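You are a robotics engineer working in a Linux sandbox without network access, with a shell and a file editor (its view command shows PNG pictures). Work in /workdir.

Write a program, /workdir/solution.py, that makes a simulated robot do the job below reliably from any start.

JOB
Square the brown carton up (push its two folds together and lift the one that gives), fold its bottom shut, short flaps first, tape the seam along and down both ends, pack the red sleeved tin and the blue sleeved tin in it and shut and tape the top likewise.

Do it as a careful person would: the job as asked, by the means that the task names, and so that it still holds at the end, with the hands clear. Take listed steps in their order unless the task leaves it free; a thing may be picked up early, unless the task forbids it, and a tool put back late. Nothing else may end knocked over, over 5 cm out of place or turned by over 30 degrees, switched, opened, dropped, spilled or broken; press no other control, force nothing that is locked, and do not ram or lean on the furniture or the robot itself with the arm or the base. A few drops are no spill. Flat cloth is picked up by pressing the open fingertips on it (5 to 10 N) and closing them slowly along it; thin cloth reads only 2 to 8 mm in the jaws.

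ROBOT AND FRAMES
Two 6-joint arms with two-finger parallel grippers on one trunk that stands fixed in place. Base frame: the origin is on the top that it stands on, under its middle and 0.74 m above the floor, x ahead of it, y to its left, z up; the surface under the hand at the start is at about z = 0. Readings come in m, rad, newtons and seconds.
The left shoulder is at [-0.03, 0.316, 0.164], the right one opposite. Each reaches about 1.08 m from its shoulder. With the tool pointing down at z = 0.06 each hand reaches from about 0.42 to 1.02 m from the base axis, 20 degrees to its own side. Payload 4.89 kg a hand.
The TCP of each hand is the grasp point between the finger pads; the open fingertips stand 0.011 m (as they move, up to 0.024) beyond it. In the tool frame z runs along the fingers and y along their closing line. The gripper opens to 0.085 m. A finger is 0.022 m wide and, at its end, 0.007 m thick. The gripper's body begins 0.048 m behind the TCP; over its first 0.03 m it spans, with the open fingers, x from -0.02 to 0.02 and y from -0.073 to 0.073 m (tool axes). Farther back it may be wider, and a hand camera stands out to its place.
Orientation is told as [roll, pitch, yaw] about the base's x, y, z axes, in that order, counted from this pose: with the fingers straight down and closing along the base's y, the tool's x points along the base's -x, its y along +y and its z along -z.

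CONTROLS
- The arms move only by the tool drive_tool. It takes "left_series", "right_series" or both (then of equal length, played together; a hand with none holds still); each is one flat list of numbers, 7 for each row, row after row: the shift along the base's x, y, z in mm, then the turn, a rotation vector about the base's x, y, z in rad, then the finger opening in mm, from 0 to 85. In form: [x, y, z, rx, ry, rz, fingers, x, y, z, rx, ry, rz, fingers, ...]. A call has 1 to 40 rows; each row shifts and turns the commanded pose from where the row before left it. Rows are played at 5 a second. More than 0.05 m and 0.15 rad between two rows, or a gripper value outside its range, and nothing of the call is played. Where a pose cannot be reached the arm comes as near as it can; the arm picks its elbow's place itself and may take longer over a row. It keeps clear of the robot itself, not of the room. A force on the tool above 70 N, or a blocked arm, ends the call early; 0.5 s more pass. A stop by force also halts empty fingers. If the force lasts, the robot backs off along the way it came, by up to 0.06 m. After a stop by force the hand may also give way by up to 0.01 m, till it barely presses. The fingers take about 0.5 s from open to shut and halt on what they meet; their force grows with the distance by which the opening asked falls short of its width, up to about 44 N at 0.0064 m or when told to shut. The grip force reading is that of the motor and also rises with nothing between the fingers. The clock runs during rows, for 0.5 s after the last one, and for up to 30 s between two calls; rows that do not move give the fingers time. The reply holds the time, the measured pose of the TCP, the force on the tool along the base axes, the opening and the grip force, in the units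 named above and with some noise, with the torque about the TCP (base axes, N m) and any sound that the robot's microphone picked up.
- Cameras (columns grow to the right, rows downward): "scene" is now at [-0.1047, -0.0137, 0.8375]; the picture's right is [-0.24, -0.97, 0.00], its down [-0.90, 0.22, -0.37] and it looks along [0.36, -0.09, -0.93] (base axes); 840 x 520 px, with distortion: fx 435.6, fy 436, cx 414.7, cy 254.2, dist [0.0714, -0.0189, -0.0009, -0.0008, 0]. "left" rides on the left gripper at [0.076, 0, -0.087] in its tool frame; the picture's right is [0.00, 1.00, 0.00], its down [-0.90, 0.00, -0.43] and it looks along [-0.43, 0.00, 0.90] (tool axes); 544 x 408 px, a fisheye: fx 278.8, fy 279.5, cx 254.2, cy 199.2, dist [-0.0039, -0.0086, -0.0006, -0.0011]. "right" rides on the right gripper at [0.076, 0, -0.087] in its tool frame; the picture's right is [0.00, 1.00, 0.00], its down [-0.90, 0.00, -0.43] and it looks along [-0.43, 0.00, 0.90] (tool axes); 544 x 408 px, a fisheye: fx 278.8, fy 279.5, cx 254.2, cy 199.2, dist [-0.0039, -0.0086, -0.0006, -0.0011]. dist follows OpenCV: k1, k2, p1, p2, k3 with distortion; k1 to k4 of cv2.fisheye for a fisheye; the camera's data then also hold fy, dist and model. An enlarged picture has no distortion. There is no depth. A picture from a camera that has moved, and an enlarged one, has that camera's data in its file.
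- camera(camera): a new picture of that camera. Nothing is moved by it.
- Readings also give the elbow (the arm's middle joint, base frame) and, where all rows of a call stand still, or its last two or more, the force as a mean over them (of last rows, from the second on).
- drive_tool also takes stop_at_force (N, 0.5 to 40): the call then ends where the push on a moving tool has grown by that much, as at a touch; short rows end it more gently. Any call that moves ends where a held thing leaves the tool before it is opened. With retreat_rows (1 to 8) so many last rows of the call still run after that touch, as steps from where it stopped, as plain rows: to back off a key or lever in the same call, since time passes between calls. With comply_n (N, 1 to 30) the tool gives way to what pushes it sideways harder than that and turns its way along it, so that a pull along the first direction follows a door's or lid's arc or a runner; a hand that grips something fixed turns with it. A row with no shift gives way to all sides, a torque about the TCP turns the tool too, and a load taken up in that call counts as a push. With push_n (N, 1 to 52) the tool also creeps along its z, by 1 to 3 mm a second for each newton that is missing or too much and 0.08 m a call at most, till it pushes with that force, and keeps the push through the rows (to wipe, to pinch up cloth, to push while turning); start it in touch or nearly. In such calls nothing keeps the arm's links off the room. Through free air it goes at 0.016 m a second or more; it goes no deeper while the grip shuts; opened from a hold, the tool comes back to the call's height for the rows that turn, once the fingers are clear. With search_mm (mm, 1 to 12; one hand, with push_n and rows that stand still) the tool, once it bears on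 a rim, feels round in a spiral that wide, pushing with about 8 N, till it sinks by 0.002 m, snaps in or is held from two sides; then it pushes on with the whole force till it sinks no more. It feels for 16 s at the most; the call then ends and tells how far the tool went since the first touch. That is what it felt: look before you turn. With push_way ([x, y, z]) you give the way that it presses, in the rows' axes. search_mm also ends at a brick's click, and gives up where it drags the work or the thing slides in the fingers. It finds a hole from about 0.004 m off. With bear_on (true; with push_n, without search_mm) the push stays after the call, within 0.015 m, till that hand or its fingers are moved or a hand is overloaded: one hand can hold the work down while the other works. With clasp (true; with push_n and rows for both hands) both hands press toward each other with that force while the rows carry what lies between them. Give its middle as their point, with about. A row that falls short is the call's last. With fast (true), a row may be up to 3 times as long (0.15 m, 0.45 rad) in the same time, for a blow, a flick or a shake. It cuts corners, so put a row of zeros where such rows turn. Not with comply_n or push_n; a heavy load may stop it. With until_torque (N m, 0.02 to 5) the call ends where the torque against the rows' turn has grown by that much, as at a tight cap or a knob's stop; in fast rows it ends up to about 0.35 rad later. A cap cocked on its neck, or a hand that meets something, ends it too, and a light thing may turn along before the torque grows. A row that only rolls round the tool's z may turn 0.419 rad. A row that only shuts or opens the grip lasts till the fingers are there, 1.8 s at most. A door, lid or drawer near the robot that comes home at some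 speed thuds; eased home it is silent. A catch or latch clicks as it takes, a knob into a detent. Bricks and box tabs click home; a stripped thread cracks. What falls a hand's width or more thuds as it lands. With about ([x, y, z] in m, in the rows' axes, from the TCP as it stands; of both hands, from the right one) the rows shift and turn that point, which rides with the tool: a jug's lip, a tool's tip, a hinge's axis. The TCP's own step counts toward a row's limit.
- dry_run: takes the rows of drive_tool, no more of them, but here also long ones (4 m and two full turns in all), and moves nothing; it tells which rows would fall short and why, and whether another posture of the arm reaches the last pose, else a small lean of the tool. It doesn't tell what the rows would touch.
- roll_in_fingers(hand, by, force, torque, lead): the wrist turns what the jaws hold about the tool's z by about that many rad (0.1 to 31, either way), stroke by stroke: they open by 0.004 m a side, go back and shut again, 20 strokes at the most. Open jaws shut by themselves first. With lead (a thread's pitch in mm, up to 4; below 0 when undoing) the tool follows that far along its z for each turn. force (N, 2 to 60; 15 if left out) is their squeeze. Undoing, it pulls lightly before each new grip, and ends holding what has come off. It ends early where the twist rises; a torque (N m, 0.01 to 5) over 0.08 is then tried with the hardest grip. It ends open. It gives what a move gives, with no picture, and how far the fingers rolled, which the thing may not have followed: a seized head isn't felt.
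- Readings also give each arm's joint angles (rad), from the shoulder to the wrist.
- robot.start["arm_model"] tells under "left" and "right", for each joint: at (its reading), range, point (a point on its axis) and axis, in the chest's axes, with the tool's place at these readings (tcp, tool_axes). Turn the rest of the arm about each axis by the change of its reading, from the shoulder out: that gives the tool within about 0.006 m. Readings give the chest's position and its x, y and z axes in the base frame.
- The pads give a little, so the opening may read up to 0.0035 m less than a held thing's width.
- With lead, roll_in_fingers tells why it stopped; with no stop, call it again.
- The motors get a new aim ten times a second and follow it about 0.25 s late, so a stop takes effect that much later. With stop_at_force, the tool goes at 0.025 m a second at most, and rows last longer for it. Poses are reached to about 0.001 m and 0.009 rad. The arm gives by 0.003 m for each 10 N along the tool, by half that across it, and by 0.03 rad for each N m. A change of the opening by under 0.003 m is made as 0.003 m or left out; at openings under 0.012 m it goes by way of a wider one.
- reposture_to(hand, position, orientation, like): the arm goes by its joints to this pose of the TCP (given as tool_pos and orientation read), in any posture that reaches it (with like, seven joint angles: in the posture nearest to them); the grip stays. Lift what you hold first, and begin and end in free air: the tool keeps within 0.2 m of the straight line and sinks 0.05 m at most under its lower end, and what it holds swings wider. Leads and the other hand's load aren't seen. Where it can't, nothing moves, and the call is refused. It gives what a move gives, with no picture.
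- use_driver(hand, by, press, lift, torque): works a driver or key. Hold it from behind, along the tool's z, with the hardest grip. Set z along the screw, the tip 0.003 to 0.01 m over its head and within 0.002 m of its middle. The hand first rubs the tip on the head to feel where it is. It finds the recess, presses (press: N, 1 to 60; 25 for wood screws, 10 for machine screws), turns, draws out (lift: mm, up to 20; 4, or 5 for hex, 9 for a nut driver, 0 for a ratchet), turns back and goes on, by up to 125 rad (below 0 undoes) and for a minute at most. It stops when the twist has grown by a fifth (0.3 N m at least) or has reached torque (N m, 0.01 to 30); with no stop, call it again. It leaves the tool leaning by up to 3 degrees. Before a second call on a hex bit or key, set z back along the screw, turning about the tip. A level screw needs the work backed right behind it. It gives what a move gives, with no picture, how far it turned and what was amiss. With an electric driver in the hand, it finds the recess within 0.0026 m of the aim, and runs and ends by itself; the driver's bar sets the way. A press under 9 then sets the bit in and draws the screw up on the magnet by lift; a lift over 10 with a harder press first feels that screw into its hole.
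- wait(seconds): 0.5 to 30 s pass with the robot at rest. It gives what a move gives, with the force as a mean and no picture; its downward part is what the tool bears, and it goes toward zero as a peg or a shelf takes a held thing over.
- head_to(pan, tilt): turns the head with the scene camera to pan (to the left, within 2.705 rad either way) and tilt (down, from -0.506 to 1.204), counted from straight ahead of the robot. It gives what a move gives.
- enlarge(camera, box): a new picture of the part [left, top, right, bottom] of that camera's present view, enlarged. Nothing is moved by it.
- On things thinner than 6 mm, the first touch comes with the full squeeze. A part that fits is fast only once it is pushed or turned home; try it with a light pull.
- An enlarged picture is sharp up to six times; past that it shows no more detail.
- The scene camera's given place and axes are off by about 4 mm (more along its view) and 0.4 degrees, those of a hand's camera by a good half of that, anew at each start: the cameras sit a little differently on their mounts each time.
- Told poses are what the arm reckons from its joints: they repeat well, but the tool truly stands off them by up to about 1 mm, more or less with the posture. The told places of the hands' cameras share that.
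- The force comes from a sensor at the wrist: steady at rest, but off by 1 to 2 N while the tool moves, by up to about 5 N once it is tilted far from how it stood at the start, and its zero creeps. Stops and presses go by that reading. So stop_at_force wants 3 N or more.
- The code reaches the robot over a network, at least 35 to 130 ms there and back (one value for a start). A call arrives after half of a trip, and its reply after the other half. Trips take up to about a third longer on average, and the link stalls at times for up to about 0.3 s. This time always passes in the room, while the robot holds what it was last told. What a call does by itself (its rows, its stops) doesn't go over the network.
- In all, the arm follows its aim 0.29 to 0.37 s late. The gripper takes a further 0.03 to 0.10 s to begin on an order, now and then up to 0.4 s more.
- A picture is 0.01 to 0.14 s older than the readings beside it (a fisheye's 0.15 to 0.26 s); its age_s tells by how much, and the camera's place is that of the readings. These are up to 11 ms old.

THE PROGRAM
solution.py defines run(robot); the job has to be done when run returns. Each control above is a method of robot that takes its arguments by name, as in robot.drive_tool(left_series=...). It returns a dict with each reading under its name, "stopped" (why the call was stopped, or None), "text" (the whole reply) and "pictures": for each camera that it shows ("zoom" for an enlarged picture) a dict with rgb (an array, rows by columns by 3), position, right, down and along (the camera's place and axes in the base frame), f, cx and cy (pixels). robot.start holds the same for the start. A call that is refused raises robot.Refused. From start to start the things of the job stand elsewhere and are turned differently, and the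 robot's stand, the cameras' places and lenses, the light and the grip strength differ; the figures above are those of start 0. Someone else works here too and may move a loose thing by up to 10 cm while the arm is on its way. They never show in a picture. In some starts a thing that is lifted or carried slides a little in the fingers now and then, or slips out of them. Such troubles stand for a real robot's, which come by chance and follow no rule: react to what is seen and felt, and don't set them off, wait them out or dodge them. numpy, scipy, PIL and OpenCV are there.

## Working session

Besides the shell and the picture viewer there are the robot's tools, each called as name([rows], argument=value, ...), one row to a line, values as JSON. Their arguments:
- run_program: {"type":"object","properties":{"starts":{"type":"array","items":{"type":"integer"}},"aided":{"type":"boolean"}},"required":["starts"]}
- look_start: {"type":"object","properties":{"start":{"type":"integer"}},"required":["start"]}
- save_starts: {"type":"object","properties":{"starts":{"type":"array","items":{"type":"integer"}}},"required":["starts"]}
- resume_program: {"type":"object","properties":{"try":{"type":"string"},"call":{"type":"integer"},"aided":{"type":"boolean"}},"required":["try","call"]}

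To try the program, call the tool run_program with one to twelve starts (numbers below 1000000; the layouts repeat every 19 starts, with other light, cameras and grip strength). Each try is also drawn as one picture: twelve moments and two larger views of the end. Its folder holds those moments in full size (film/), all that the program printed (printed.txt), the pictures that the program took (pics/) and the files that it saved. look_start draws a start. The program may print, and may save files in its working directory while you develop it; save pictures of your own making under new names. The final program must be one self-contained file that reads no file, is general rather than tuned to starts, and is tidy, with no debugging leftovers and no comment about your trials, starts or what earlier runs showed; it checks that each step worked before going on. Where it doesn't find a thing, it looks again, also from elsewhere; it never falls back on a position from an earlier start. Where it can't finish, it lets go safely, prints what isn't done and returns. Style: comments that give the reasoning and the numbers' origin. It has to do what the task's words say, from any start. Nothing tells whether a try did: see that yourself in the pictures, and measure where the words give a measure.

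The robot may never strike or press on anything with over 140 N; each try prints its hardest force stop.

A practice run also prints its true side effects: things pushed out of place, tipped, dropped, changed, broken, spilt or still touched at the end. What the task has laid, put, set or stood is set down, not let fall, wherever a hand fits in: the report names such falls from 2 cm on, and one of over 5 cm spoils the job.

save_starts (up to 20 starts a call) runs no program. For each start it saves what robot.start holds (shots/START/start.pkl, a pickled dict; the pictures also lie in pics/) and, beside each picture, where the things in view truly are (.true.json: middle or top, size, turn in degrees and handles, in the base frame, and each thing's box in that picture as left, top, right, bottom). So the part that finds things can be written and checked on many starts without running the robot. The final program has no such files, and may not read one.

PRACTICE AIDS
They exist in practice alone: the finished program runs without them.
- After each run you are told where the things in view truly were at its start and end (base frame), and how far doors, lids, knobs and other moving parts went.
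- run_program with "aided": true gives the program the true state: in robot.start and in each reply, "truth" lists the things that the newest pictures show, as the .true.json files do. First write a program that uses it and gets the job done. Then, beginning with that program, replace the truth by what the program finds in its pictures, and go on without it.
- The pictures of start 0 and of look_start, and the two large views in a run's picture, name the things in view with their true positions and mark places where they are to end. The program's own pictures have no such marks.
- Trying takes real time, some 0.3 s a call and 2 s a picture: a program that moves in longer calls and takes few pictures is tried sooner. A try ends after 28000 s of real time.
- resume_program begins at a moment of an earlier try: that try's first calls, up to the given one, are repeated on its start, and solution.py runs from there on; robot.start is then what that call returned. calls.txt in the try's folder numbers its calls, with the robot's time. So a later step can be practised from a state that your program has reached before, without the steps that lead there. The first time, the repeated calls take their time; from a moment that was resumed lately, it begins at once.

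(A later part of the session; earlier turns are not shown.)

```bash
cd /workdir && sed -n 80,140p dev/spy.py; cat /tmp/k1.py; cat dev/kmock.py
```

```text
_init=Trouble.__init__
def _tinit(s,*a):
    _init(s,*a); fr=[x for x in _tb.extract_stack() if x.name not in('_run_code','_run_module_as_main','run_path','_run_module_code','run','<module>','_tinit','accomplish','attempt','w')]
    if not any(x.name in('best','will_do','rolling') for x in fr[:-1]): log('  !!TROUBLE',a,' '.join('%s:%d'%(x.name,x.lineno) for x in fr))
Trouble.__init__=_tinit
def _state(job):
    d={k:v for k,v in job.__dict__.items() if k not in('cell','eyes','plan','left','right')}; d['box']=job.box and _bx(job.box); d['shapes']=[_bx(b) for b in job.shapes]
    return d,job.cell.blocks,job.cell.clutter,job.eyes.mount,job.eyes.pan,SPY.last,job.eyes.overview and {**job.eyes.overview.__dict__,'image':np.zeros((520,840,1),'u1'),'blurred':{}},[(a.aim,a.opening,a.load) for a in job.cell.arms]
def flaps(tag='',box=[300,120,520,300]):
    SPY.enlarge(camera='scene',box=box,debug=True); log('   ',tag,_flaps(),[(t['top'],t['yaw']) for k,t in SPY.new.items() if k=='brown carton inside'])
def dev_job(robot):
    global SPY
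    SPY=Spy(robot); job=SPY.job=Job(SPY); SPY.cell=job.cell; SPY.step=''
    return job
def run(robot):
    first=0
    if globals().get('STATE'):
        import base64,zlib
        first,n,(d,blocks,clutter,mount,pan,*more,arms)=_pickle.loads(zlib.decompress(base64.b64decode(STATE)))
        REPLAY.update(_pickle.loads(zlib.decompress(base64.b64decode(REPLIES))))
        robot.start=more[0]
        job=dev_job(robot); SPY.n,job.cell.blocks,job.cell.clutter,job.eyes.mount,job.eyes.pan=n,blocks,clutter,mount,pan; job.__dict__.update(d)
        job.box=job.box and _ub(job.box); job.shapes=[_ub(b) for b in job.shapes]
        for a,(a.aim,a.opening,a.load) in zip(job.cell.arms,arms): pass
        if more[1]: job.eyes.overview=Picture.__new__(Picture); job.eyes.overview.__dict__.update(more[1])
    else: job=dev_job(robot)
    t0=_time.time(); done=[]
    steps=[('survey',job.survey),('plan',job.choose_sites)]+[(s[0],partial(job.accomplish,s[1:])) for s in job.steps()]
    try:
        for k,(what,step) in list(enumerate(steps))[first:globals().get('LAST')]:
            _pickle.dump((k,SPY.n,_state(job)),open('state%02d.pkl'%k,'wb')); SPY.step=what
            log('STEP %d %s real %.0f'%(k,what,_time.time()-t0)); done.append('%d@%d'%(k,SPY.n)); step()
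            if k==1: log('  sites W',_mm(job.taping_site),'T',_mm(job.turning_site),job.sense,'S',_mm(job.squaring_site),job.slide,'gun',_mm(job.gun_spot))
        _pickle.dump((k+1,SPY.n,_state(job)),open('state%02d.pkl'%(k+1),'wb')); print('done')
    except Trouble as e:
        print('GAVE UP in',k,what,':',e,[(x.name,x.lineno) for x in _tb.extract_tb(e.__traceback__)][1:])
        try: SPY.camera(camera='scene',debug=True)
        except Exception: pass
    print('steps',' '.join(done[-3:]),'real %.0f'%(_time.time()-t0))
import sys; sys.path.insert(0,'/workdir/dev')
from see import *
import kmock
from itertools import product
X,Y,Z=np.eye(3)
def cell_for(k):
    rob=kmock.Rob(k); c=S.Cell(rob); places,bench,c.clutter=pickle.load(open('/workdir/dev/surv/%d.pkl'%k,'rb')); c.blocks['bench']=bench; return c,places
if __name__=='__main__':
  for k,site in((16,(0.28,0,45)),(0,(0.26,-0.05,45)),(6,(0.26,-0.14,45)),(4,(0.28,-0.09,45))):
    c,places=cell_for(k); P=S.Planner(c)
    for up in(0,1):
        box=S.Box(S.on_table(*site)@S.pose(0*Z,S.turn(X,180))) if not up else S.Box(S.on_table(*site),(-1,))
        ground,top=box.ground(),box.top()
        for arm in c.arms:
          for side,end in product((1,-1),(1,-1)):
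            hinge=ground@S.pose([0,side*0.075,top-0.004]); o=''
            for lean,cam in product((45,55,70),(1,-1)):
                grip=S.pose([end*0.088,side*0.002,0.05],S.leaning(end*X,lean,cam*X))
                poses=[hinge@S.pose(0*Z,S.turn(X,side*a))@grip for a in S.sweep(0,42,7)]
                m=S.Move([S.drawn_back(poses[0],0.06),*poses])
                holds=[ground@S.touching(np.array([0,-side*0.03,top-0.004]),S.leaning(-side*Y,l,cm*Y),S.OPEN,-Z) for l,cm in product((0,5),(-1,1))]
                holds=[S.Move([S.raised(h,0.11),h]) for h in holds]
                with P.supposing(box=box.body(*[([0,s*0.075,top],[0.1,0.004,0.075]) for s in(1,-1)])):
                    r=c.rate(arm,[m],0.03,work='box',beside=S.NO_LOAD)[0]
                    r2=c.rate(c.other(arm),holds,S.OPEN,work='box',beside=m.balls).max() if r>0 else -1
                o+=' %d/%d:%s'%(lean,cam,'-' if min(r,r2)<=0 else '%.0f'%(min(r,r2)*1000))
            if ':-' in o and o.count(':-')==6: continue
            print(k,up,arm.side,'side',side,'end',end,o)
NAMES='base shoulder upper elbow fore w1 w2 w3 links fingers cam block'.split()
def why(c,arm,poses,opening,load=S.NO_LOAD,work=None):
    q,ok=arm.solve(np.array(poses)); out=[]
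    if not ok.all(): return 'unreach%d'%np.argmin(ok)
    _,A,B=arm.shape(q,opening)
    own=3*(S.segment_distance(A[:,S.PAIR_A],B[:,S.PAIR_A],A[:,S.PAIR_B],B[:,S.PAIR_B])-S.RADII[S.PAIR_A]-S.RADII[S.PAIR_B]-S.PAIR_GAP)
    i,k=np.unravel_index(own.argmin(),own.shape); out.append((own.min(),'%s-%s@%d'%(NAMES[S.PAIR_A[k]],NAMES[S.PAIR_B[k]],i)))
    lim=np.minimum(q-S.JOINT_LOW,S.JOINT_HIGH-q)*0.2; i,k=np.unravel_index(lim.argmin(),lim.shape); out.append((lim.min(),'j%d@%d'%(k+1,i)))
    balls,_=arm.body(q,opening,load); part=np.concatenate([S.BALL_PART,np.full(len(load),S.FINGERS)])
    def add(r,n):
        r=np.where(part>1,r,9); i,k=np.unravel_index(r.argmin(),r.shape); out.append((r.min(),'%s-%s@%d'%(NAMES[part[k]] if k<len(S.BALL_PART) else 'load',n,i)))
    f=0.01*(part==S.FINGERS)
    add(c.room_at(balls,list(c.blocks))+f,'clutter'); add(np.where(f>0,9,balls[...,2]-balls[...,3]+0.01),'table')
    add((S.segment_distance(balls[...,None,:3],balls[...,None,:3],S.POST_FROM,S.POST_TO)-S.POST_RADII).min(-1)-balls[...,3],'post')
    for n,bs in c.blocks.items():
        for b in bs:
            d=S.block_distance(balls[...,:3],*b)-balls[...,3]
            add(np.where((part==S.LINKS)|(part==S.FINGERS),9,d+0.01) if n==work else d+f,n)
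    if np.abs(np.diff(q,axis=0)).max(initial=0)>2.5: out.append((-1,'jump'))
    return ' '.join('%s:%.0f'%(n,r*1000) for r,n in sorted(out)[:2])
# kinematic mock of the whole job on true layouts: kmock.py K [K..]
import sys,time,pickle,io,contextlib,traceback
sys.path.insert(0,'/workdir/dev')
import lay, xlib
src=''.join(open('/workdir/src/'+f).read() for f in('a_geo.py','b_arm.py','c_things.py','e_job.py'))
S=type(sys)('S'); exec(compile(src,'SRC','exec'),S.__dict__); import numpy as np
open('/tmp/SRC.py','w').write(src)
def true_map(k):
    dy,dx,th,B=lay.layout(k)
    P=np.stack(list(np.meshgrid(*[S.MAP_LOW[i]+S.MAP_STEP*np.arange(S.MAP_SHAPE[i]) for i in(0,1)],indexing='ij'))+[np.zeros(S.MAP_SHAPE)+0.003],-1)
    d=np.min([xlib.sdf(P,*b) for n,b in B.items()]+[P[...,1]-(dy-0.8),P[...,0]+0.12-dx],0)
    return np.maximum(d,0),{n:[B[n]] for n in('leaf','leaf2','wall')},th
class Rob:
    class Refused(Exception): pass
    def __init__(s,k):
        s.d=pickle.load(open(f'/workdir/shots/{k}/start.pkl','rb')); s.t=0; s.n=0; s.low=[]
        s.q={h:xlib.qof(s.d,h) for h in('left','right')}; s.M={h:xlib.fk(h,s.q[h]) for h in s.q}; s.w={h:0.085 for h in s.q}; s.start=s.reply(); s.held={}
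    def reply(s):
        r=dict(s.d,text='',stopped=None,heard='rip snap')
        for h in s.q: r[h+'_tool_pos']=list(s.M[h][:3,3]); r[h+'_orientation']=xlib.rpy(s.M[h]); r[h+'_joint angles']=xlib.q7(s.q[h]); r[h+'_grip_width']=s.w[h]
        return r
    def drive_tool(s,left_series=None,right_series=None,**kw):
        ser={h:np.reshape(v,(-1,7)) for h,v in(('left',left_series),('right',right_series)) if v is not None}; s.n+=1; s.t+=0.6; worst=(9,)
        for i in range(len(list(ser.values())[0])):
            s.t+=max(0.2,max(np.linalg.norm(v[i,:3]) for v in ser.values())/25*('stop_at_force' in kw))
            for h,v in ser.items():
                assert np.linalg.norm(v[i,:3])<=50 and np.linalg.norm(v[i,3:6])<=0.15 and 0<=v[i,6]<=85,v[i]
                s.M[h]=xlib.T(s.M[h][:3,3]+v[i,:3]/1000,xlib.Rot.from_rotvec(v[i,3:6]).as_matrix()@s.M[h][:3,:3]); s.w[h]=max(v[i,6]/1000,s.held.get(h,0))
                if v[i,6]>0: s.held.pop(h,0)
                q=xlib.ik(h,s.M[h]); c=xlib.clear(h,q,s.q['left' if h=='right' else 'right'],s.w[h])
                if np.abs(q-s.q[h]).max()>0.7: c=(-0.4,'jump%d'%np.abs(q-s.q[h]).argmax())
                s.q[h]=q; worst=min(worst,c+(h,))
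        if worst[0]<0: s.low.append((s.step,[f.name for f in traceback.extract_stack() if f.filename=='SRC'][-3:-1],worst))
        return s.reply()
    def wait(s,seconds): s.t+=seconds; return s.reply()
def go(k,seed=None):
    """seed: also move one thing by 10 cm at a random approach"""
    rob=Rob(k); places,bench,clutter=pickle.load(open('/workdir/dev/surv/%d.pkl'%k,'rb')); tall={'bench':bench}
    rng=np.random.default_rng(seed); when=[-1 if seed is None else rng.integers(0,24) if seed>=100 else seed]; notes=[]
    def disturb(name):
        when[0]-=1
        if when[0]!=-1: return
        c=job.cell
        for _ in range(500):
            a=rng.random()*6.283; step=np.array([[0.095*np.cos(a),0.095*np.sin(a),rng.uniform(-20,20)]])
            f0=job.box.frame if name=='box' else job.places[name]; mid=S.pose(S.X*S.FLAT_MIDDLE*(name=='carton')); f=S.shifted(f0@mid,step)[0]@np.linalg.inv(mid)
            pts=job.box.points() if name=='box' else S.CARTON_POINTS if name=='carton' else S.BALLS[name]
            if job.plan.floor_room([f],pts,[name]).min()>0.012:
                notes.append('MOVED %s in "%s" to %s'%(name,rob.step,np.round(f[:2,3],2).tolist()))
                if name=='box': job.set_box(job.box.but(frame=f))
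                else: job.set_place(name,f)
                return f
    class Eyes:
        def __init__(s,cell): s.cell=cell
        def survey(s):
            c=s.cell; c.blocks.update(tall); c.clutter=clutter
            c.drive({a:[S.raised(a.aim,0.42-a.aim[2,3])] for a in c.arms}); c.fold_back(*c.arms)
            return places
        def loose_thing(s,name,places,arm):
            job.set_place(name,places[name]); f=disturb(name)
            if f is None: rob.held[arm.side]=0.022 if name=='gun' else 0.057
            return places[name] if f is None else f
        def grip_on_gun(s,a,g): return g
    rooms={}
    if not hasattr(S.Cell,'begin0'): S.Cell.begin0=S.Cell.begin; S.Cell.grip0=S.Cell.grip; S.Cell.drive0=S.Cell.drive
    def begin(c,*m,**k): rooms[rob.step]=min(rooms.get(rob.step,1),*[x.room for x in m]); S.Cell.begin0(c,*m,**k)
    def grip(c,arm,op):
        fr=traceback.extract_stack()[-2].name
        if op==0 and fr=='pick': rob.held[arm.side]=0.022 if arm.opening<0.06 else 0.057
        if op==0 and fr=='pinch': rob.held[arm.side]=0.0036
        S.Cell.grip0(c,arm,op)
    def drive(c,paths,*a,**k):
        S.Cell.drive0(c,paths,*a,**k); fr=[f for f in traceback.extract_stack() if f.filename=='SRC']
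        f=next((f for f in fr if f.name in('clasp','square')),None)
        if f:   # forces as if in touch
            n=drive.count[f.lineno]=drive.count.get(f.lineno,0); line=src.split('\n')[f.lineno-1]
            if 'pair, 2, 3' in line or 'squeeze, -' in line: c.right.force=c.right.force+8*S.unit((c.right.tool-c.left.tool)[:3,3])
    drive.count={}
    S.Cell.begin=begin; S.Cell.grip=grip; S.Cell.drive=drive; S.Eyes=Eyes; S.Cell.press=lambda *a: None
    def check(j):
        if traceback.extract_stack()[-2].name!='let_go' and disturb('box' if j.box else 'carton') is not None: raise S.Trouble('moved')
    def look(j):
        j.packed|=set(j.missing())
        if j.box:
            j.forget('carton'); b=j.box
            if j.shapes and j.shapes[0].folded[2]>max(40,b.folded[2]+5): b=j.shapes[0]
            j.set_box(b)
            if b.folded[2]>80:
                try: j.cell.begin(j.plan.peeking(b))
                except S.Trouble: notes.append('nopeek')
                j.set_box(S.Box(b.frame,b.shut+(b.upper_end,)))
        j.cell.fold_back(*j.cell.arms)
    S.Job.check_in_place=check; S.Job.look_around=look
    if not hasattr(S.Planner,'sliding0'): S.Planner.sliding0=S.Planner.sliding
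    def sliding(p,*a):
        r=S.Planner.sliding0(p,*a)
        if not r or len(r)>8: notes.append('gunway%d'%len(r or []))
        return r
    S.Planner.sliding=sliding; S.print=lambda m: notes.append(m[30:-1]) if 'moved' not in m and 'not where' not in m else None
    job=S.Job(rob); t0=time.time(); out=''
    try:
        for what,step in [('survey',job.survey),('plan',job.choose_sites)]+[(s[0],S.partial(job.accomplish,s[1:])) for s in job.steps()]:
            rob.step=what
            cache='/tmp/plan%d.pkl'%k; keys='taping_site turning_site sense squaring_site slide gun_spot gun_stays reserved'.split()
            if what=='plan' and seed is not None: job.__dict__.update(pickle.load(open(cache,'rb'))); continue
            step()
            if what=='plan':
                pickle.dump({x:getattr(job,x) for x in keys},open(cache,'wb')); P=lambda f: np.round(S.table_place(f),2).tolist()
                out+=' W%s S%s T%s%+d gun%s %.0fs'%(P(job.taping_site),P(job.squaring_site)+[job.slide],P(job.turning_site),job.sense,P(job.gun_spot)+[job.gun_stays],time.time()-t0)
        res='OK'
    except Exception as e:
        res='FAIL %s: %r %s'%(what,e,[(f.name,f.lineno) for f in traceback.extract_tb(e.__traceback__) if f.filename=='SRC'][-3:])
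    go.job=job
    print(k,'' if seed is None else seed,res,'sim %.0f cpu %.0f'%(rob.t,time.time()-t0),out.replace(', ',','),list(dict.fromkeys(notes)) or '',{k[-12:]:round(v*1000) for k,v in rooms.items() if v<0.006} or '',rob.low[:1] or '',flush=True)
if __name__=='__main__':
    for k in sys.argv[1:]: go(*map(int,k.split(':')))
```

```bash
cd /workdir && grep -n '' runs/058_start43/log.txt | sed -n '/rooms \[12, 12\]/,/BOX/p' | cut -c1-230; echo; grep -E '^(STEP|  )' runs/058_start57/log.txt | grep -vE 'roller|  find (gun|red|blue|carton)' | cut -c1-200 | head -90
```

```text
79:  rooms [12, 12]
80:58 begin:581/travel:575 t=140 |l p[298,-57,79] F[-0.3,-0.6,-0.3] M[0.09,-0.05,0.03] w50.4
81:59 begin:581/travel:575 t=144 |r p[287,-461,78] F[0.5,0.0,0.4] M[-0.02,0.08,0.01] w49.9
82:60 check_in_place:1765/glance:1123 t=144 camera scene
83:  find carton (302 -140 86.3) 0.40 true (293 -184 -92.0)
84:  again carton (298 -176 -90.3) 0.38 was (295 -184 -91.6) true (293 -184 -92.0)
85:61 square:1961 t=148 |l p[299,-57,23] F[-0.7,0.0,0.5] M[0.02,-0.1,0.05] w50.4 |r p[287,-462,26] F[0.1,-0.1,0.0] M[0.0,0.01,0.01] w49.9
86:62 square:1964 t=151 |l p[298,-70,23] F[0.1,3.8,0.6] M[0.1,-0.05,0.12] w50.4 |r p[288,-450,26] F[0.4,-3.8,-0.8] M[-0.08,0.08,-0.06] w49.9
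87:63 square:1966/press:523 t=153 |r p[288,-447,27] F[-0.1,-11.4,-0.2] M[-0.23,0.07,-0.06] w49.9
88:64 square:1966/press:523 t=154 |r p[289,-446,27] F[0.0,-15.0,-0.4] M[-0.25,0.11,-0.02] w49.9
89:65 square:1968 t=158 |r p[288,-441,62] F[-0.2,-14.6,1.4] M[-0.09,0.09,-0.02] w50.4
90:66 square:1972 t=163 |r p[289,-388,154] F[-1.2,-53.6,-9.2] M[-1.02,-0.05,0.64] w51.2
91:67 square:1973 t=164 |l p[299,-59,22] F[1.9,40.6,5.0] M[0.57,0.21,0.49] w51.5 |r p[290,-385,154] F[4.6,-42.1,-5.5] M[-0.74,0.09,0.47] w50.9
92:68 square:1976 t=167 |l p[296,-56,24] F[-0.9,5.2,0.5] M[-0.05,-0.01,0.15] w54.4 |r p[295,-321,175] F[4.2,-7.4,0.3] M[-0.04,0.06,-0.22] w51.2 STOP stopped in row 11 (left hand): the held thing left the tool; the commanded pose i
93:69 square:1976 t=168 |l p[298,-60,24] F[-2.7,9.3,1.7] M[0.05,0.07,0.12] w54.1 |r p[292,-300,175] F[5.4,-6.8,9.5] M[0.07,0.03,-0.28] w52.8
94:70 square:1977 t=169 |r p[293,-300,172] F[5.1,-4.3,10.9] M[-0.02,-0.03,-0.25] w54.1
95:71 square:1978 t=171 |l p[299,-36,65] F[-0.8,-0.1,-0.3] M[0.0,-0.13,0.08] w50.4
96:72 square:1979/fold_back:596 t=175 |l p[290,384,503] F[1.2,-1.0,-0.3] M[0.13,0.13,0.11] w50.4
97:73 square:1981 t=178 |r p[293,-228,156] F[1.3,-0.8,2.9] M[0.08,0.11,0.0] w51.2 STOP stopped in row 12 (right hand): the held thing left the tool; the commanded pose is now th
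98:74 square:1981 t=181 |r p[294,-194,128] F[0.7,-0.4,0.0] M[0.01,0.1,0.05] w49.9
99:75 square:1982/wait:515 t=186 |l p[290,384,502] F[1.2,-0.9,0.1] M[0.08,0.17,0.1] w50.4 |r p[294,-194,127] F[0.9,-0.4,-0.5] M[0.0,0.11,0.04] w49.9
100:76 square:1983 t=192 |r p[290,-346,209] F[0.9,0.4,-0.3] M[-0.06,0.14,0.02] w49.9
101:77 clear_view:1113/fold_back:596 t=196 |r p[290,-385,503] F[0.8,0.6,-0.7] M[-0.12,0.09,-0.09] w49.9
102:78 look:1127/glance:1123 t=196 camera scene
103:  find_box (286 -51 -91.7) up0 [0, 0, 0, 0] a60 err(-1 2 -0.7) 0.67
104:  find_box (286 -51 -91.7) up0 [0, 0, 0, 0] a60 err(-1 2 -0.7) 0.67
105:79 box:1223/close_up:1150 t=196 enlarge scene
106:  BOX (284 -50 -91.7) up0 [0, 0, 0, 0] a60 err(-3 3 -0.7) bw=119

STEP 0 survey real 0
STEP 1 plan real 12
  sites W (320 -18 55.0) T (330 -40 25.0) 1 S (275 -140 -83.0) 0 gun (180 -200 135.0)
STEP 2 square the carton real 37
  rooms [21]
  rooms [26]
  again carton (186 -232 -114.9) 0.43 was (186 -232 -114.8) true (188 -232 -116.0)
  carton (186 -232 -115.1) true (188 -232 -116.0)
  rooms [49]
  again carton (191 -233 -116.5) 0.41 was (186 -232 -115.1) true (188 -232 -116.0)
  again carton (286 -152 -100.3) 0.48 was (275 -140 -83.0) true (285 -153 -100.0)
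  carton (282 -152 -100.0) true (285 -153 -100.0)
  rooms [50]
  again carton (289 -152 -99.8) 0.42 was (282 -152 -100.0) true (285 -153 -100.0)
  again carton (285 -142 -85.9) 0.50 was (275 -140 -83.0) true (285 -143 -86.0)
  carton (285 -143 -85.8) true (285 -143 -86.0)
  rooms [20, 20]
  again carton (286 -142 -85.9) 0.42 was (285 -143 -85.8) true (285 -143 -86.0)
  find_box (287 -126 -82.0) up0 [0, 0, 0, 0] a84 err(-5 9 1.0) 0.66
  find_box (287 -126 -82.0) up0 [0, 0, 0, 0] a84 err(-5 9 1.0) 0.66
  BOX (286 -125 -82.9) up0 [0, 0, 0, 0] a84 err(-6 10 0.1) bb=8 bt=0 bw=92 rw=88
STEP 3 stand it bottom up real 171
  rooms [24, 24]
  find_box (300 -129 -76.8) up0 [0, 0, 0, 0] a84 err(-2 5 1.2) 0.58
  !!TROUBLE ('the box is not where it was',) stand_bottom_up:2007 roll:1989 clasp:1995 check_in_place:1770
  find_box (301 -129 -76.5) up0 [0, 0, 0, 0] a84 err(-1 5 1.5) 0.59
  find_box (296 -129 -77.3) up0 [0, 0, 0, 0] a84 err(-6 5 0.7) 0.67
  BOX (296 -130 -77.7) up0 [0, 0, 0, 0] a84 err(-6 4 0.3) bb=8 bt=0 bw=93 rb=-2 rw=87
  rooms [17, 27]
  find_box (303 -126 -75.3) up0 [0, 0, 0, 0] a84 err(1 8 2.7) 0.58
  find_box (291 -76 -78.3) up-1 [0, 0, 0, 0] a84 err(-6 4 4.7) 0.71
  BOX (287 -75 -78.1) up-1 [-3, 0, 6, 0] a84 err(-10 5 4.9) bb=8 fb=1 rb=-2 rw=90
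STEP 4 fold the bottom's short flaps real 220
  rooms [21]
  find_box (293 -77 -79.4) up-1 [-3, 0, 6, 0] a84 err(-4 3 3.6) 0.56
  find_box (318 -17 -123.6) up-1 [-3, 0, 6, 0] a84 err(-3 2 1.4) 0.69
  BOX (317 -19 -123.6) up-1 [0, -3, 6, 6] a84 err(-4 -0 1.4) bb=8 lb=-1 rb=-2
  rooms [26]
  find_box (319 -20 -124.6) up-1 [0, -3, 6, 6] a84 err(-2 -1 0.4) 0.71
  BOX (317 -19 -123.5) up-1 [0, -6, 6, 6] a84 err(-4 -0 1.5) bb=8 lb=-1 rb=-2
  rooms [24, 24]
  find_box (317 -21 -124.8) up-1 [0, -6, 6, 6] a84 err(-4 -2 0.2) 0.64
  !!TROUBLE ('a move was stopped (stopped in row 11 (right hand): the force on the tool passed its limit at 83 N (the readings are from after the stop); the commanded pose is now the measured one)',) 
  find_box (317 -15 -121.6) up-1 [0, -6, 6, 6] a84 err(0 1 2.4) 0.60
  find_box (305 -3 -123.2) up-1 [0, -6, 6, 6] a84 err(1 4 3.8) 0.68
  BOX (302 -5 -124.1) up-1 [3, -3, 6, 6] a84 err(-2 2 2.9) bb=8 lb=1 rb=0
  rooms [24, 24]
  find_box (302 -8 -125.4) up-1 [3, -3, 6, 6] a84 err(-2 -1 1.6) 0.64
  !!TROUBLE ('a move was stopped (stopped in row 11 (right hand): the force on the tool passed its limit at 88 N (the readings are from after the stop); the commanded pose is now the measured one)',) 
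  find_box (198 94 -130.0) up-1 [3, -3, 6, 6] a84 err(-101 109 2.0) 0.62
  !!TROUBLE ('the box is not where it was',) let_go:1785 check_in_place:1770
  find_box (300 10 -120.3) up-1 [3, -3, 6, 6] a84 err(-3 19 10.7) 0.64
  BOX (303 11 -120.0) up-1 [0, 3, 6, 3] a84 err(0 20 11.0) lb=1 rb=1
  !!TROUBLE ('no room to move the box',) steer:1924 steering:1613 moving:1371
  !!TROUBLE ('no room to move the box',) steer:1927 steering:1613 moving:1371
  find_box (299 12 -120.0) up-1 [0, 3, 6, 3] a84 err(-4 21 11.0) 0.66
  find_box (303 11 -120.2) up-1 [0, 3, 6, 3] a84 err(0 20 10.8) 0.66
  BOX (302 11 -119.5) up-1 [0, 3, 9, 3] a84 err(-1 20 11.5) lb=1 rb=1
  !!TROUBLE ('no room to move the box',) steer:1924 steering:1613 moving:1371
  !!TROUBLE ('no room to move the box',) steer:1927 steering:1613 moving:1371
  find_box (299 13 -119.9) up-1 [0, 3, 9, 3] a84 err(-4 22 11.1) 0.66
  find_box (299 13 -119.8) up-1 [0, 3, 9, 3] a84 err(-4 22 11.2) 0.66
  BOX (303 11 -119.9) up-1 [0, 3, 15, 3] a84 err(-0 20 11.1) lb=1 rb=1
  !!TROUBLE ('no room to move the box',) steer:1924 steering:1613 moving:1371
  !!TROUBLE ('no room to move the box',) steer:1927 steering:1613 moving:1371
  find_box (303 11 -120.1) up-1 [0, 3, 15, 3] a84 err(0 20 10.9) 0.66
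  find_box (303 11 -120.0) up-1 [0, 3, 15, 3] a84 err(0 20 11.0) 0.66
  BOX (303 11 -119.8) up-1 [0, 3, 15, 3] a84 err(0 20 11.2) lb=1 rb=1
  !!TROUBLE ('no room to move the box',) steer:1924 steering:1613 moving:1371
  !!TROUBLE ('no room to move the box',) steer:1927 steering:1613 moving:1371
  find_box (303 11 -120.1) up-1 [0, 3, 15, 3] a84 err(-0 20 10.9) 0.66
  find_box (300 12 -120.1) up-1 [0, 3, 15, 3] a84 err(-3 21 10.9) 0.66
  BOX (298 12 -119.7) up-1 [0, 3, 15, 3] a84 err(-5 21 11.3) lb=1 rb=1
  rooms [24, 24]
  find_box (302 10 -120.1) up-1 [0, 3, 15, 3] a84 err(-1 19 10.9) 0.61
  !!TROUBLE ('a move was stopped (stopped in row 14 (right hand): the force on the tool passed its limit at 83 N (the readings are from after the stop); the commanded pose is now the measured one)',) 
  find_box (180 111 -129.0) up-1 [0, 3, 15, 3] a84 err(-103 148 19.0) 0.63
  !!TROUBLE ('the box is not where it was',) let_go:1785 check_in_place:1770
  find_box (244 202 -120.8) up-1 [0, 3, 15, 3] a84 err(-116 139 23.2) 0.65
  BOX (248 203 -119.6) up-1 [0, 3, 15, 6] a84 err(-112 140 24.4) fb=-1 lb=-0
  rooms [24, 24]
  find_box (254 203 -126.4) up-1 [0, 3, 15, 6] a84 err(-106 140 17.6) 0.53
  find_box (225 201 -115.8) up-1 [0, 3, 15, 6] a84 err(-135 138 28.2) 0.65
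  BOX (223 202 -114.7) up-1 [0, 3, 15, 3] a84 err(-137 139 29.3) fb=-1 lb=-0
  rooms [23, 23]
  find_box (100 219 -136.4) up-1 [0, 3, 15, 3] a84 err(-260 156 7.6) 0.59
  !!TROUBLE ('the box is not where it was',) fold_short_flaps:2021 check_in_place:1770
  find_box (88 221 -131.0) up-1 [0, 3, 15, 3] a84 err(-272 158 13.0) 0.61
  !!TROUBLE ('the box is not where it was',) let_go:1785 check_in_place:1770
  !!TROUBLE ("the left arm's goal is not free",) look_around:1735 look:1126 clear_view:1113 fold_back:594 way_to:556
```

```bash
cd /workdir && grep -E '^(STEP|  )' runs/058_start32/log.txt | grep -vE 'roller|  find (gun|red|blue|carton)' | cut -c1-200 | sed -n '1,140p'
```

```text
STEP 0 survey real 0
STEP 1 plan real 11
  !!TROUBLE ('no spot to pass the gun from hand to hand',) choose_sites:1886 handing_over:1433
  sites W (320 -18 55.0) T (258 -80 25.0) 1 S (194 -60 -68.0) 0.08 gun (180 -200 135.0)
STEP 2 square the carton real 32
  rooms [25]
  rooms [21]
  carton (282 -216 -112.7) true (281 -216 -113.0)
  rooms [23]
  again carton (283 -218 -113.9) 0.48 was (282 -216 -112.7) true (281 -216 -113.0)
  again carton (204 -62 -76.5) 0.48 was (194 -60 -68.0) true (208 -62 -77.0)
  carton (204 -62 -76.7) true (208 -62 -77.0)
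  rooms [50]
  again carton (203 -58 -74.7) 0.44 was (204 -62 -76.7) true (208 -62 -77.0)
  again carton (198 -58 -69.7) 0.50 was (194 -60 -68.0) true (202 -58 -70.0)
  carton (201 -57 -70.2) true (202 -58 -70.0)
  rooms [16, 16]
  again carton (199 -58 -69.9) 0.45 was (201 -57 -70.2) true (202 -58 -70.0)
  find_box (261 -114 -62.9) up0 [0, 0, 0, 0] a90 err(-0 -3 0.1) 0.67
  find_box (261 -114 -62.9) up0 [0, 0, 0, 0] a90 err(-0 -3 0.1) 0.67
  BOX (259 -111 -63.2) up0 [0, 0, 0, 0] a89 err(-2 -0 -0.2) bb=1 bw=90
STEP 3 stand it bottom up real 170
  rooms [18, 18]
  find_box (261 -111 -63.0) up0 [0, 0, 0, 0] a89 err(0 0 0.0) 0.66
  find_box (272 -77 -65.9) up-1 [0, 0, 0, 0] a89 err(1 -1 2.1) 0.75
  BOX (271 -76 -66.1) up-1 [0, 0, 0, 0] a89 err(-0 -0 1.9) bb=1 fb=1 rb=1 rw=90
STEP 4 fold the bottom's short flaps real 192
  rooms [21]
  find_box (273 -76 -65.7) up-1 [0, 0, 0, 0] a89 err(2 -0 2.3) 0.51
  find_box (322 -21 -125.8) up-1 [0, 0, 0, 0] a89 err(1 -5 -0.8) 0.75
  BOX (321 -21 -125.9) up-1 [0, 0, 0, 0] a89 err(-0 -5 -0.9) bb=1 lb=0 rb=1
  rooms [27]
  again gun (189 -588 -9.5) 0.48 was (192 -586 -10.9) true (189 -587 -9.0)
  !!TROUBLE ('no free way',) fetch_gun:1864 move_gun:1855 sliding:1533 floor_way:1524 find_path:211
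  again gun (181 -202 141.7) 0.67 was (180 -200 135.0) true -
  find_box (323 -21 -126.1) up-1 [0, 0, 0, 0] a89 err(2 -5 -1.1) 0.75
  BOX (320 -21 -125.8) up-1 [0, 0, 0, 0] a89 err(-1 -5 -0.8) bb=1 lb=0 rb=1
  rooms [24, 24]
  find_box (319 -18 -124.6) up-1 [0, 0, 0, 0] a89 err(-2 -2 0.4) 0.68
  find_box (320 -20 -126.6) up-1 [65, 65, 0, 0] a89 err(0 -4 -0.6) 0.70
  BOX (319 -20 -126.3) up-1 [69, 66, 0, -3] a89 err(-1 -4 -0.3) bb=-1 rb=66
STEP 5 fold the bottom's long flaps real 284
  rooms [30, 30]
  find_box (321 -20 -126.6) up-1 [69, 66, 0, -3] a89 err(1 -4 -0.6) 0.63
  rooms [22]
  rooms [18]
  find_box (319 -20 -127.4) up-1 [69, 66, 52, 52] a89 err(-1 -2 0.6) 0.68
  BOX (320 -21 -127.1) up-1 [69, 66, 51, 51] a89 err(-0 -3 0.9) 
STEP 6 tape the bottom real 382
  rooms [15]
  rooms [24]
  find_box (319 -20 -127.1) up-1 [69, 66, 51, 51] a89 err(-1 -2 0.9) 0.62
  !!TROUBLE ('the gun has slid in the fingers',) tape:2099
  find_box (189 94 -149.3) up-1 [69, 66, 51, 51] a89 err(-135 111 -22.3) 0.43
  !!TROUBLE ('the right arm fell short',) let_go:1786 withdraw:542 drive:502
  find_box (340 -11 -132.5) up-1 [69, 66, 51, 51] a89 err(-1 -2 0.5) 0.70
  BOX (340 -12 -132.7) up-1 [69, 66, 54, 51] a89 err(-1 -3 0.3) 
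  rooms [18]
  find_box (339 -8 -132.3) up-1 [69, 66, 54, 51] a89 err(-2 1 0.7) 0.46
  find_box (320 -16 -125.7) up-1 [69, 66, 54, 51] a89 err(-2 -3 0.3) 0.69
  BOX (321 -16 -125.7) up-1 [69, 66, 54, 51] a89 err(-1 -3 0.3) 
  rooms [15]
  rooms [20]
  find_box (321 -16 -125.3) up-1 [69, 66, 54, 51] a89 err(-1 -2 0.7) 0.64
  rooms [45]
  find_box (322 -16 -125.3) up-1 [69, 66, 90, 90] a89 err(-1 -3 -0.3) 0.72
  BOX (321 -17 -124.8) up-1 [69, 66, 90, 90] a89 err(-2 -4 0.2) 
  TAPE (-1, 0) True
  rooms [47]
  TAPE (1,) True
STEP 7 turn the box over real 703
  rooms [25]
  again gun (181 -201 140.8) 0.48 was (179 -200 141.1) true (181 -201 141.0)
  !!TROUBLE ('no free way',) return_gun:1869 move_gun:1855 sliding:1533 floor_way:1524 find_path:211
  find_box (321 -17 -126.1) up-1 [0, 0, 0, 0] a90 err(-2 -4 -1.1) 0.71
  BOX (320 -18 -125.4) up-1 [0, 0, 0, 0] a90 err(-3 -5 -0.4) 
  rooms [20, 20]
  find_box (323 -19 -126.9) up-1 [0, 0, 0, 0] a90 err(0 -6 -1.9) 0.62
  find_box (259 -80 -154.3) up-1 [0, 0, 0, 0] a90 err(-4 -3 0.7) 0.68
  BOX (258 -80 -154.1) up-1 [0, 0, 0, 0] a90 err(-5 -3 0.9) bb=90 bw=92 rb=90
  rooms [27, 27]
  find_box (258 -80 -153.9) up-1 [0, 0, 0, 0] a90 err(-5 -3 1.1) 0.69
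  find_box (259 -79 114.4) up0 [0, 0, 0, 0] a90 err(1 2 0.4) 0.72
  BOX (257 -78 114.5) up0 [0, 0, 0, 0] a90 err(-1 2 0.5) lw=88
  rooms [17, 17]
  find_box (260 -79 114.4) up0 [0, 0, 0, 0] a90 err(2 2 0.4) 0.72
  find_box (258 -76 114.4) up0 [0, 0, 0, 0] a90 err(2 2 0.4) 0.70
  BOX (256 -76 114.8) up0 [0, 0, 0, 0] a90 err(-1 2 0.8) lw=88
  rooms [17, 17]
  find_box (258 -77 114.7) up0 [0, 0, 0, 0] a90 err(2 2 0.7) 0.71
  find_box (256 -77 114.5) up0 [0, 0, 0, 0] a90 err(2 1 0.5) 0.70
  BOX (254 -77 114.9) up0 [0, 0, 0, 0] a90 err(-0 2 0.9) lw=88
  rooms [16, 16]
  find_box (256 -78 114.5) up0 [0, 0, 0, 0] a90 err(2 0 0.5) 0.70
  find_box (258 -76 114.4) up0 [0, 0, 0, 0] a90 err(1 1 0.4) 0.70
  BOX (255 -76 115.0) up0 [0, 0, 0, 0] a90 err(-1 1 1.0) lw=88
  rooms [16, 16]
  find_box (258 -77 114.4) up0 [0, 0, 0, 0] a90 err(2 0 0.4) 0.71
  find_box (256 -78 114.3) up0 [0, 0, 0, 0] a90 err(2 1 0.3) 0.70
  BOX (253 -78 115.0) up0 [0, 0, 0, 0] a90 err(-1 1 1.0) lw=88
  rooms [16, 16]
  find_box (256 -78 114.7) up0 [0, 0, 0, 0] a90 err(2 1 0.7) 0.70
  find_box (256 -77 114.6) up0 [0, 0, 0, 0] a90 err(1 2 0.6) 0.70
  BOX (255 -77 114.9) up0 [0, 0, 0, 0] a90 err(-1 2 0.9) lw=88
  !!TROUBLE ('it did not work in 5 tries',) 
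```

```bash
cd /workdir && for r in 057_start48 057_start51 058_start32 058_start57 058_start43; do echo == $r; grep -E ' square:' runs/$r/log.txt | sed -E 's/M\[[^]]*\]//g' | cut -c1-150 | sed -n '2,13p'; done
```

```text
== 057_start48
47 square:1963/wait:509 t=115 |l p[289,384,502] F[0.2,2.4,-0.7]  w50.5 |r p[318,-11,129] F[0.8,-1.4,3.1]  w50.2
== 057_start51
83 square:1963/wait:509 t=210 |l p[290,385,503] F[0.5,-1.3,-0.2]  w50.0 |r p[229,-145,129] F[0.1,0.4,1.3]  w50.3
== 058_start32
60 square:1964 t=137 |l p[163,50,23] F[-1.8,4.8,2.1]  w49.9 |r p[291,-307,26] F[0.9,-4.1,-0.2]  w49.9
61 square:1966/press:523 t=139 |r p[291,-305,27] F[3.9,-12.1,-0.3]  w49.9
62 square:1966/press:523 t=140 |r p[291,-304,27] F[4.5,-14.7,0.1]  w49.9
63 square:1968 t=144 |r p[289,-299,61] F[4.3,-13.2,0.9]  w50.4
64 square:1972 t=148 |r p[266,-236,153] F[1.7,-3.4,-0.4]  w49.9
65 square:1973 t=151 |l p[191,-26,23] F[0.5,7.1,1.8]  w50.4 |r p[292,-311,153] F[0.8,-0.8,1.8]  w50.4
66 square:1976 t=154 |l p[187,-18,24] F[-0.8,0.6,1.2]  w49.9 |r p[268,-242,171] F[-0.5,-2.6,0.9]  w50.4
67 square:1977 t=155 |r p[268,-242,169] F[-1.2,-2.2,6.1]  w50.9
68 square:1978 t=156 |l p[178,7,64] F[-0.1,0.2,0.4]  w49.9
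69 square:1979/fold_back:596 t=161 |l p[290,385,503] F[-0.3,-0.4,-0.7]  w49.9
70 square:1981 t=165 |r p[232,-142,128] F[-0.5,-1.6,0.9]  w50.4
71 square:1982/wait:515 t=171 |l p[290,385,503] F[-0.1,-0.9,-0.7]  w49.9 |r p[232,-142,128] F[-0.5,-1.1,1.1]  w50.4
== 058_start57
59 square:1964 t=140 |l p[276,-29,23] F[-0.2,5.5,1.2]  w49.9 |r p[304,-407,27] F[1.1,-5.6,-0.9]  w49.9
60 square:1966/press:523 t=142 |r p[305,-405,27] F[0.9,-12.3,-0.8]  w49.9
61 square:1966/press:523 t=143 |r p[305,-404,27] F[0.7,-14.6,-0.6]  w49.9
62 square:1968 t=147 |r p[305,-399,62] F[1.5,-14.2,1.3]  w50.4
63 square:1972 t=151 |r p[301,-336,154] F[5.6,-20.7,-1.1]  w50.4
64 square:1973 t=152 |l p[275,-25,23] F[0.0,19.4,1.7]  w50.4 |r p[301,-336,154] F[5.8,-19.8,-0.6]  w50.4
65 square:1976 t=155 |l p[275,-20,24] F[1.5,2.1,-1.6]  w49.9 |r p[294,-258,172] F[0.6,-2.0,1.5]  w50.4
66 square:1977 t=156 |r p[294,-259,171] F[-1.0,-2.6,10.3]  w50.8
67 square:1978 t=158 |l p[273,6,65] F[0.8,0.6,-1.2]  w49.9
68 square:1979/fold_back:596 t=162 |l p[290,385,503] F[-2.2,-0.5,-1.0]  w49.9
69 square:1981 t=166 |r p[286,-152,128] F[1.0,-1.0,0.5]  w49.9
70 square:1982/wait:515 t=172 |l p[290,385,503] F[-2.0,-1.0,-1.0]  w49.9 |r p[286,-152,128] F[0.8,-1.1,0.3]  w49.9
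== 058_start43
62 square:1964 t=151 |l p[298,-70,23] F[0.1,3.8,0.6]  w50.4 |r p[288,-450,26] F[0.4,-3.8,-0.8]  w49.9
63 square:1966/press:523 t=153 |r p[288,-447,27] F[-0.1,-11.4,-0.2]  w49.9
64 square:1966/press:523 t=154 |r p[289,-446,27] F[0.0,-15.0,-0.4]  w49.9
65 square:1968 t=158 |r p[288,-441,62] F[-0.2,-14.6,1.4]  w50.4
66 square:1972 t=163 |r p[289,-388,154] F[-1.2,-53.6,-9.2]  w51.2
67 square:1973 t=164 |l p[299,-59,22] F[1.9,40.6,5.0]  w51.5 |r p[290,-385,154] F[4.6,-42.1,-5.5]  w50.9
68 square:1976 t=167 |l p[296,-56,24] F[-0.9,5.2,0.5]  w54.4 |r p[295,-321,175] F[4.2,-7.4,0.3]  w51.2 STOP stopped in row 11 (left hand): the held th
69 square:1976 t=168 |l p[298,-60,24] F[-2.7,9.3,1.7]  w54.1 |r p[292,-300,175] F[5.4,-6.8,9.5]  w52.8
70 square:1977 t=169 |r p[293,-300,172] F[5.1,-4.3,10.9]  w54.1
71 square:1978 t=171 |l p[299,-36,65] F[-0.8,-0.1,-0.3]  w50.4
72 square:1979/fold_back:596 t=175 |l p[290,384,503] F[1.2,-1.0,-0.3]  w50.4
73 square:1981 t=178 |r p[293,-228,156] F[1.3,-0.8,2.9]  w51.2 STOP stopped in row 12 (right hand): the held thing left the tool; the commanded pose i
```

View /workdir/runs/058_start57/film.png

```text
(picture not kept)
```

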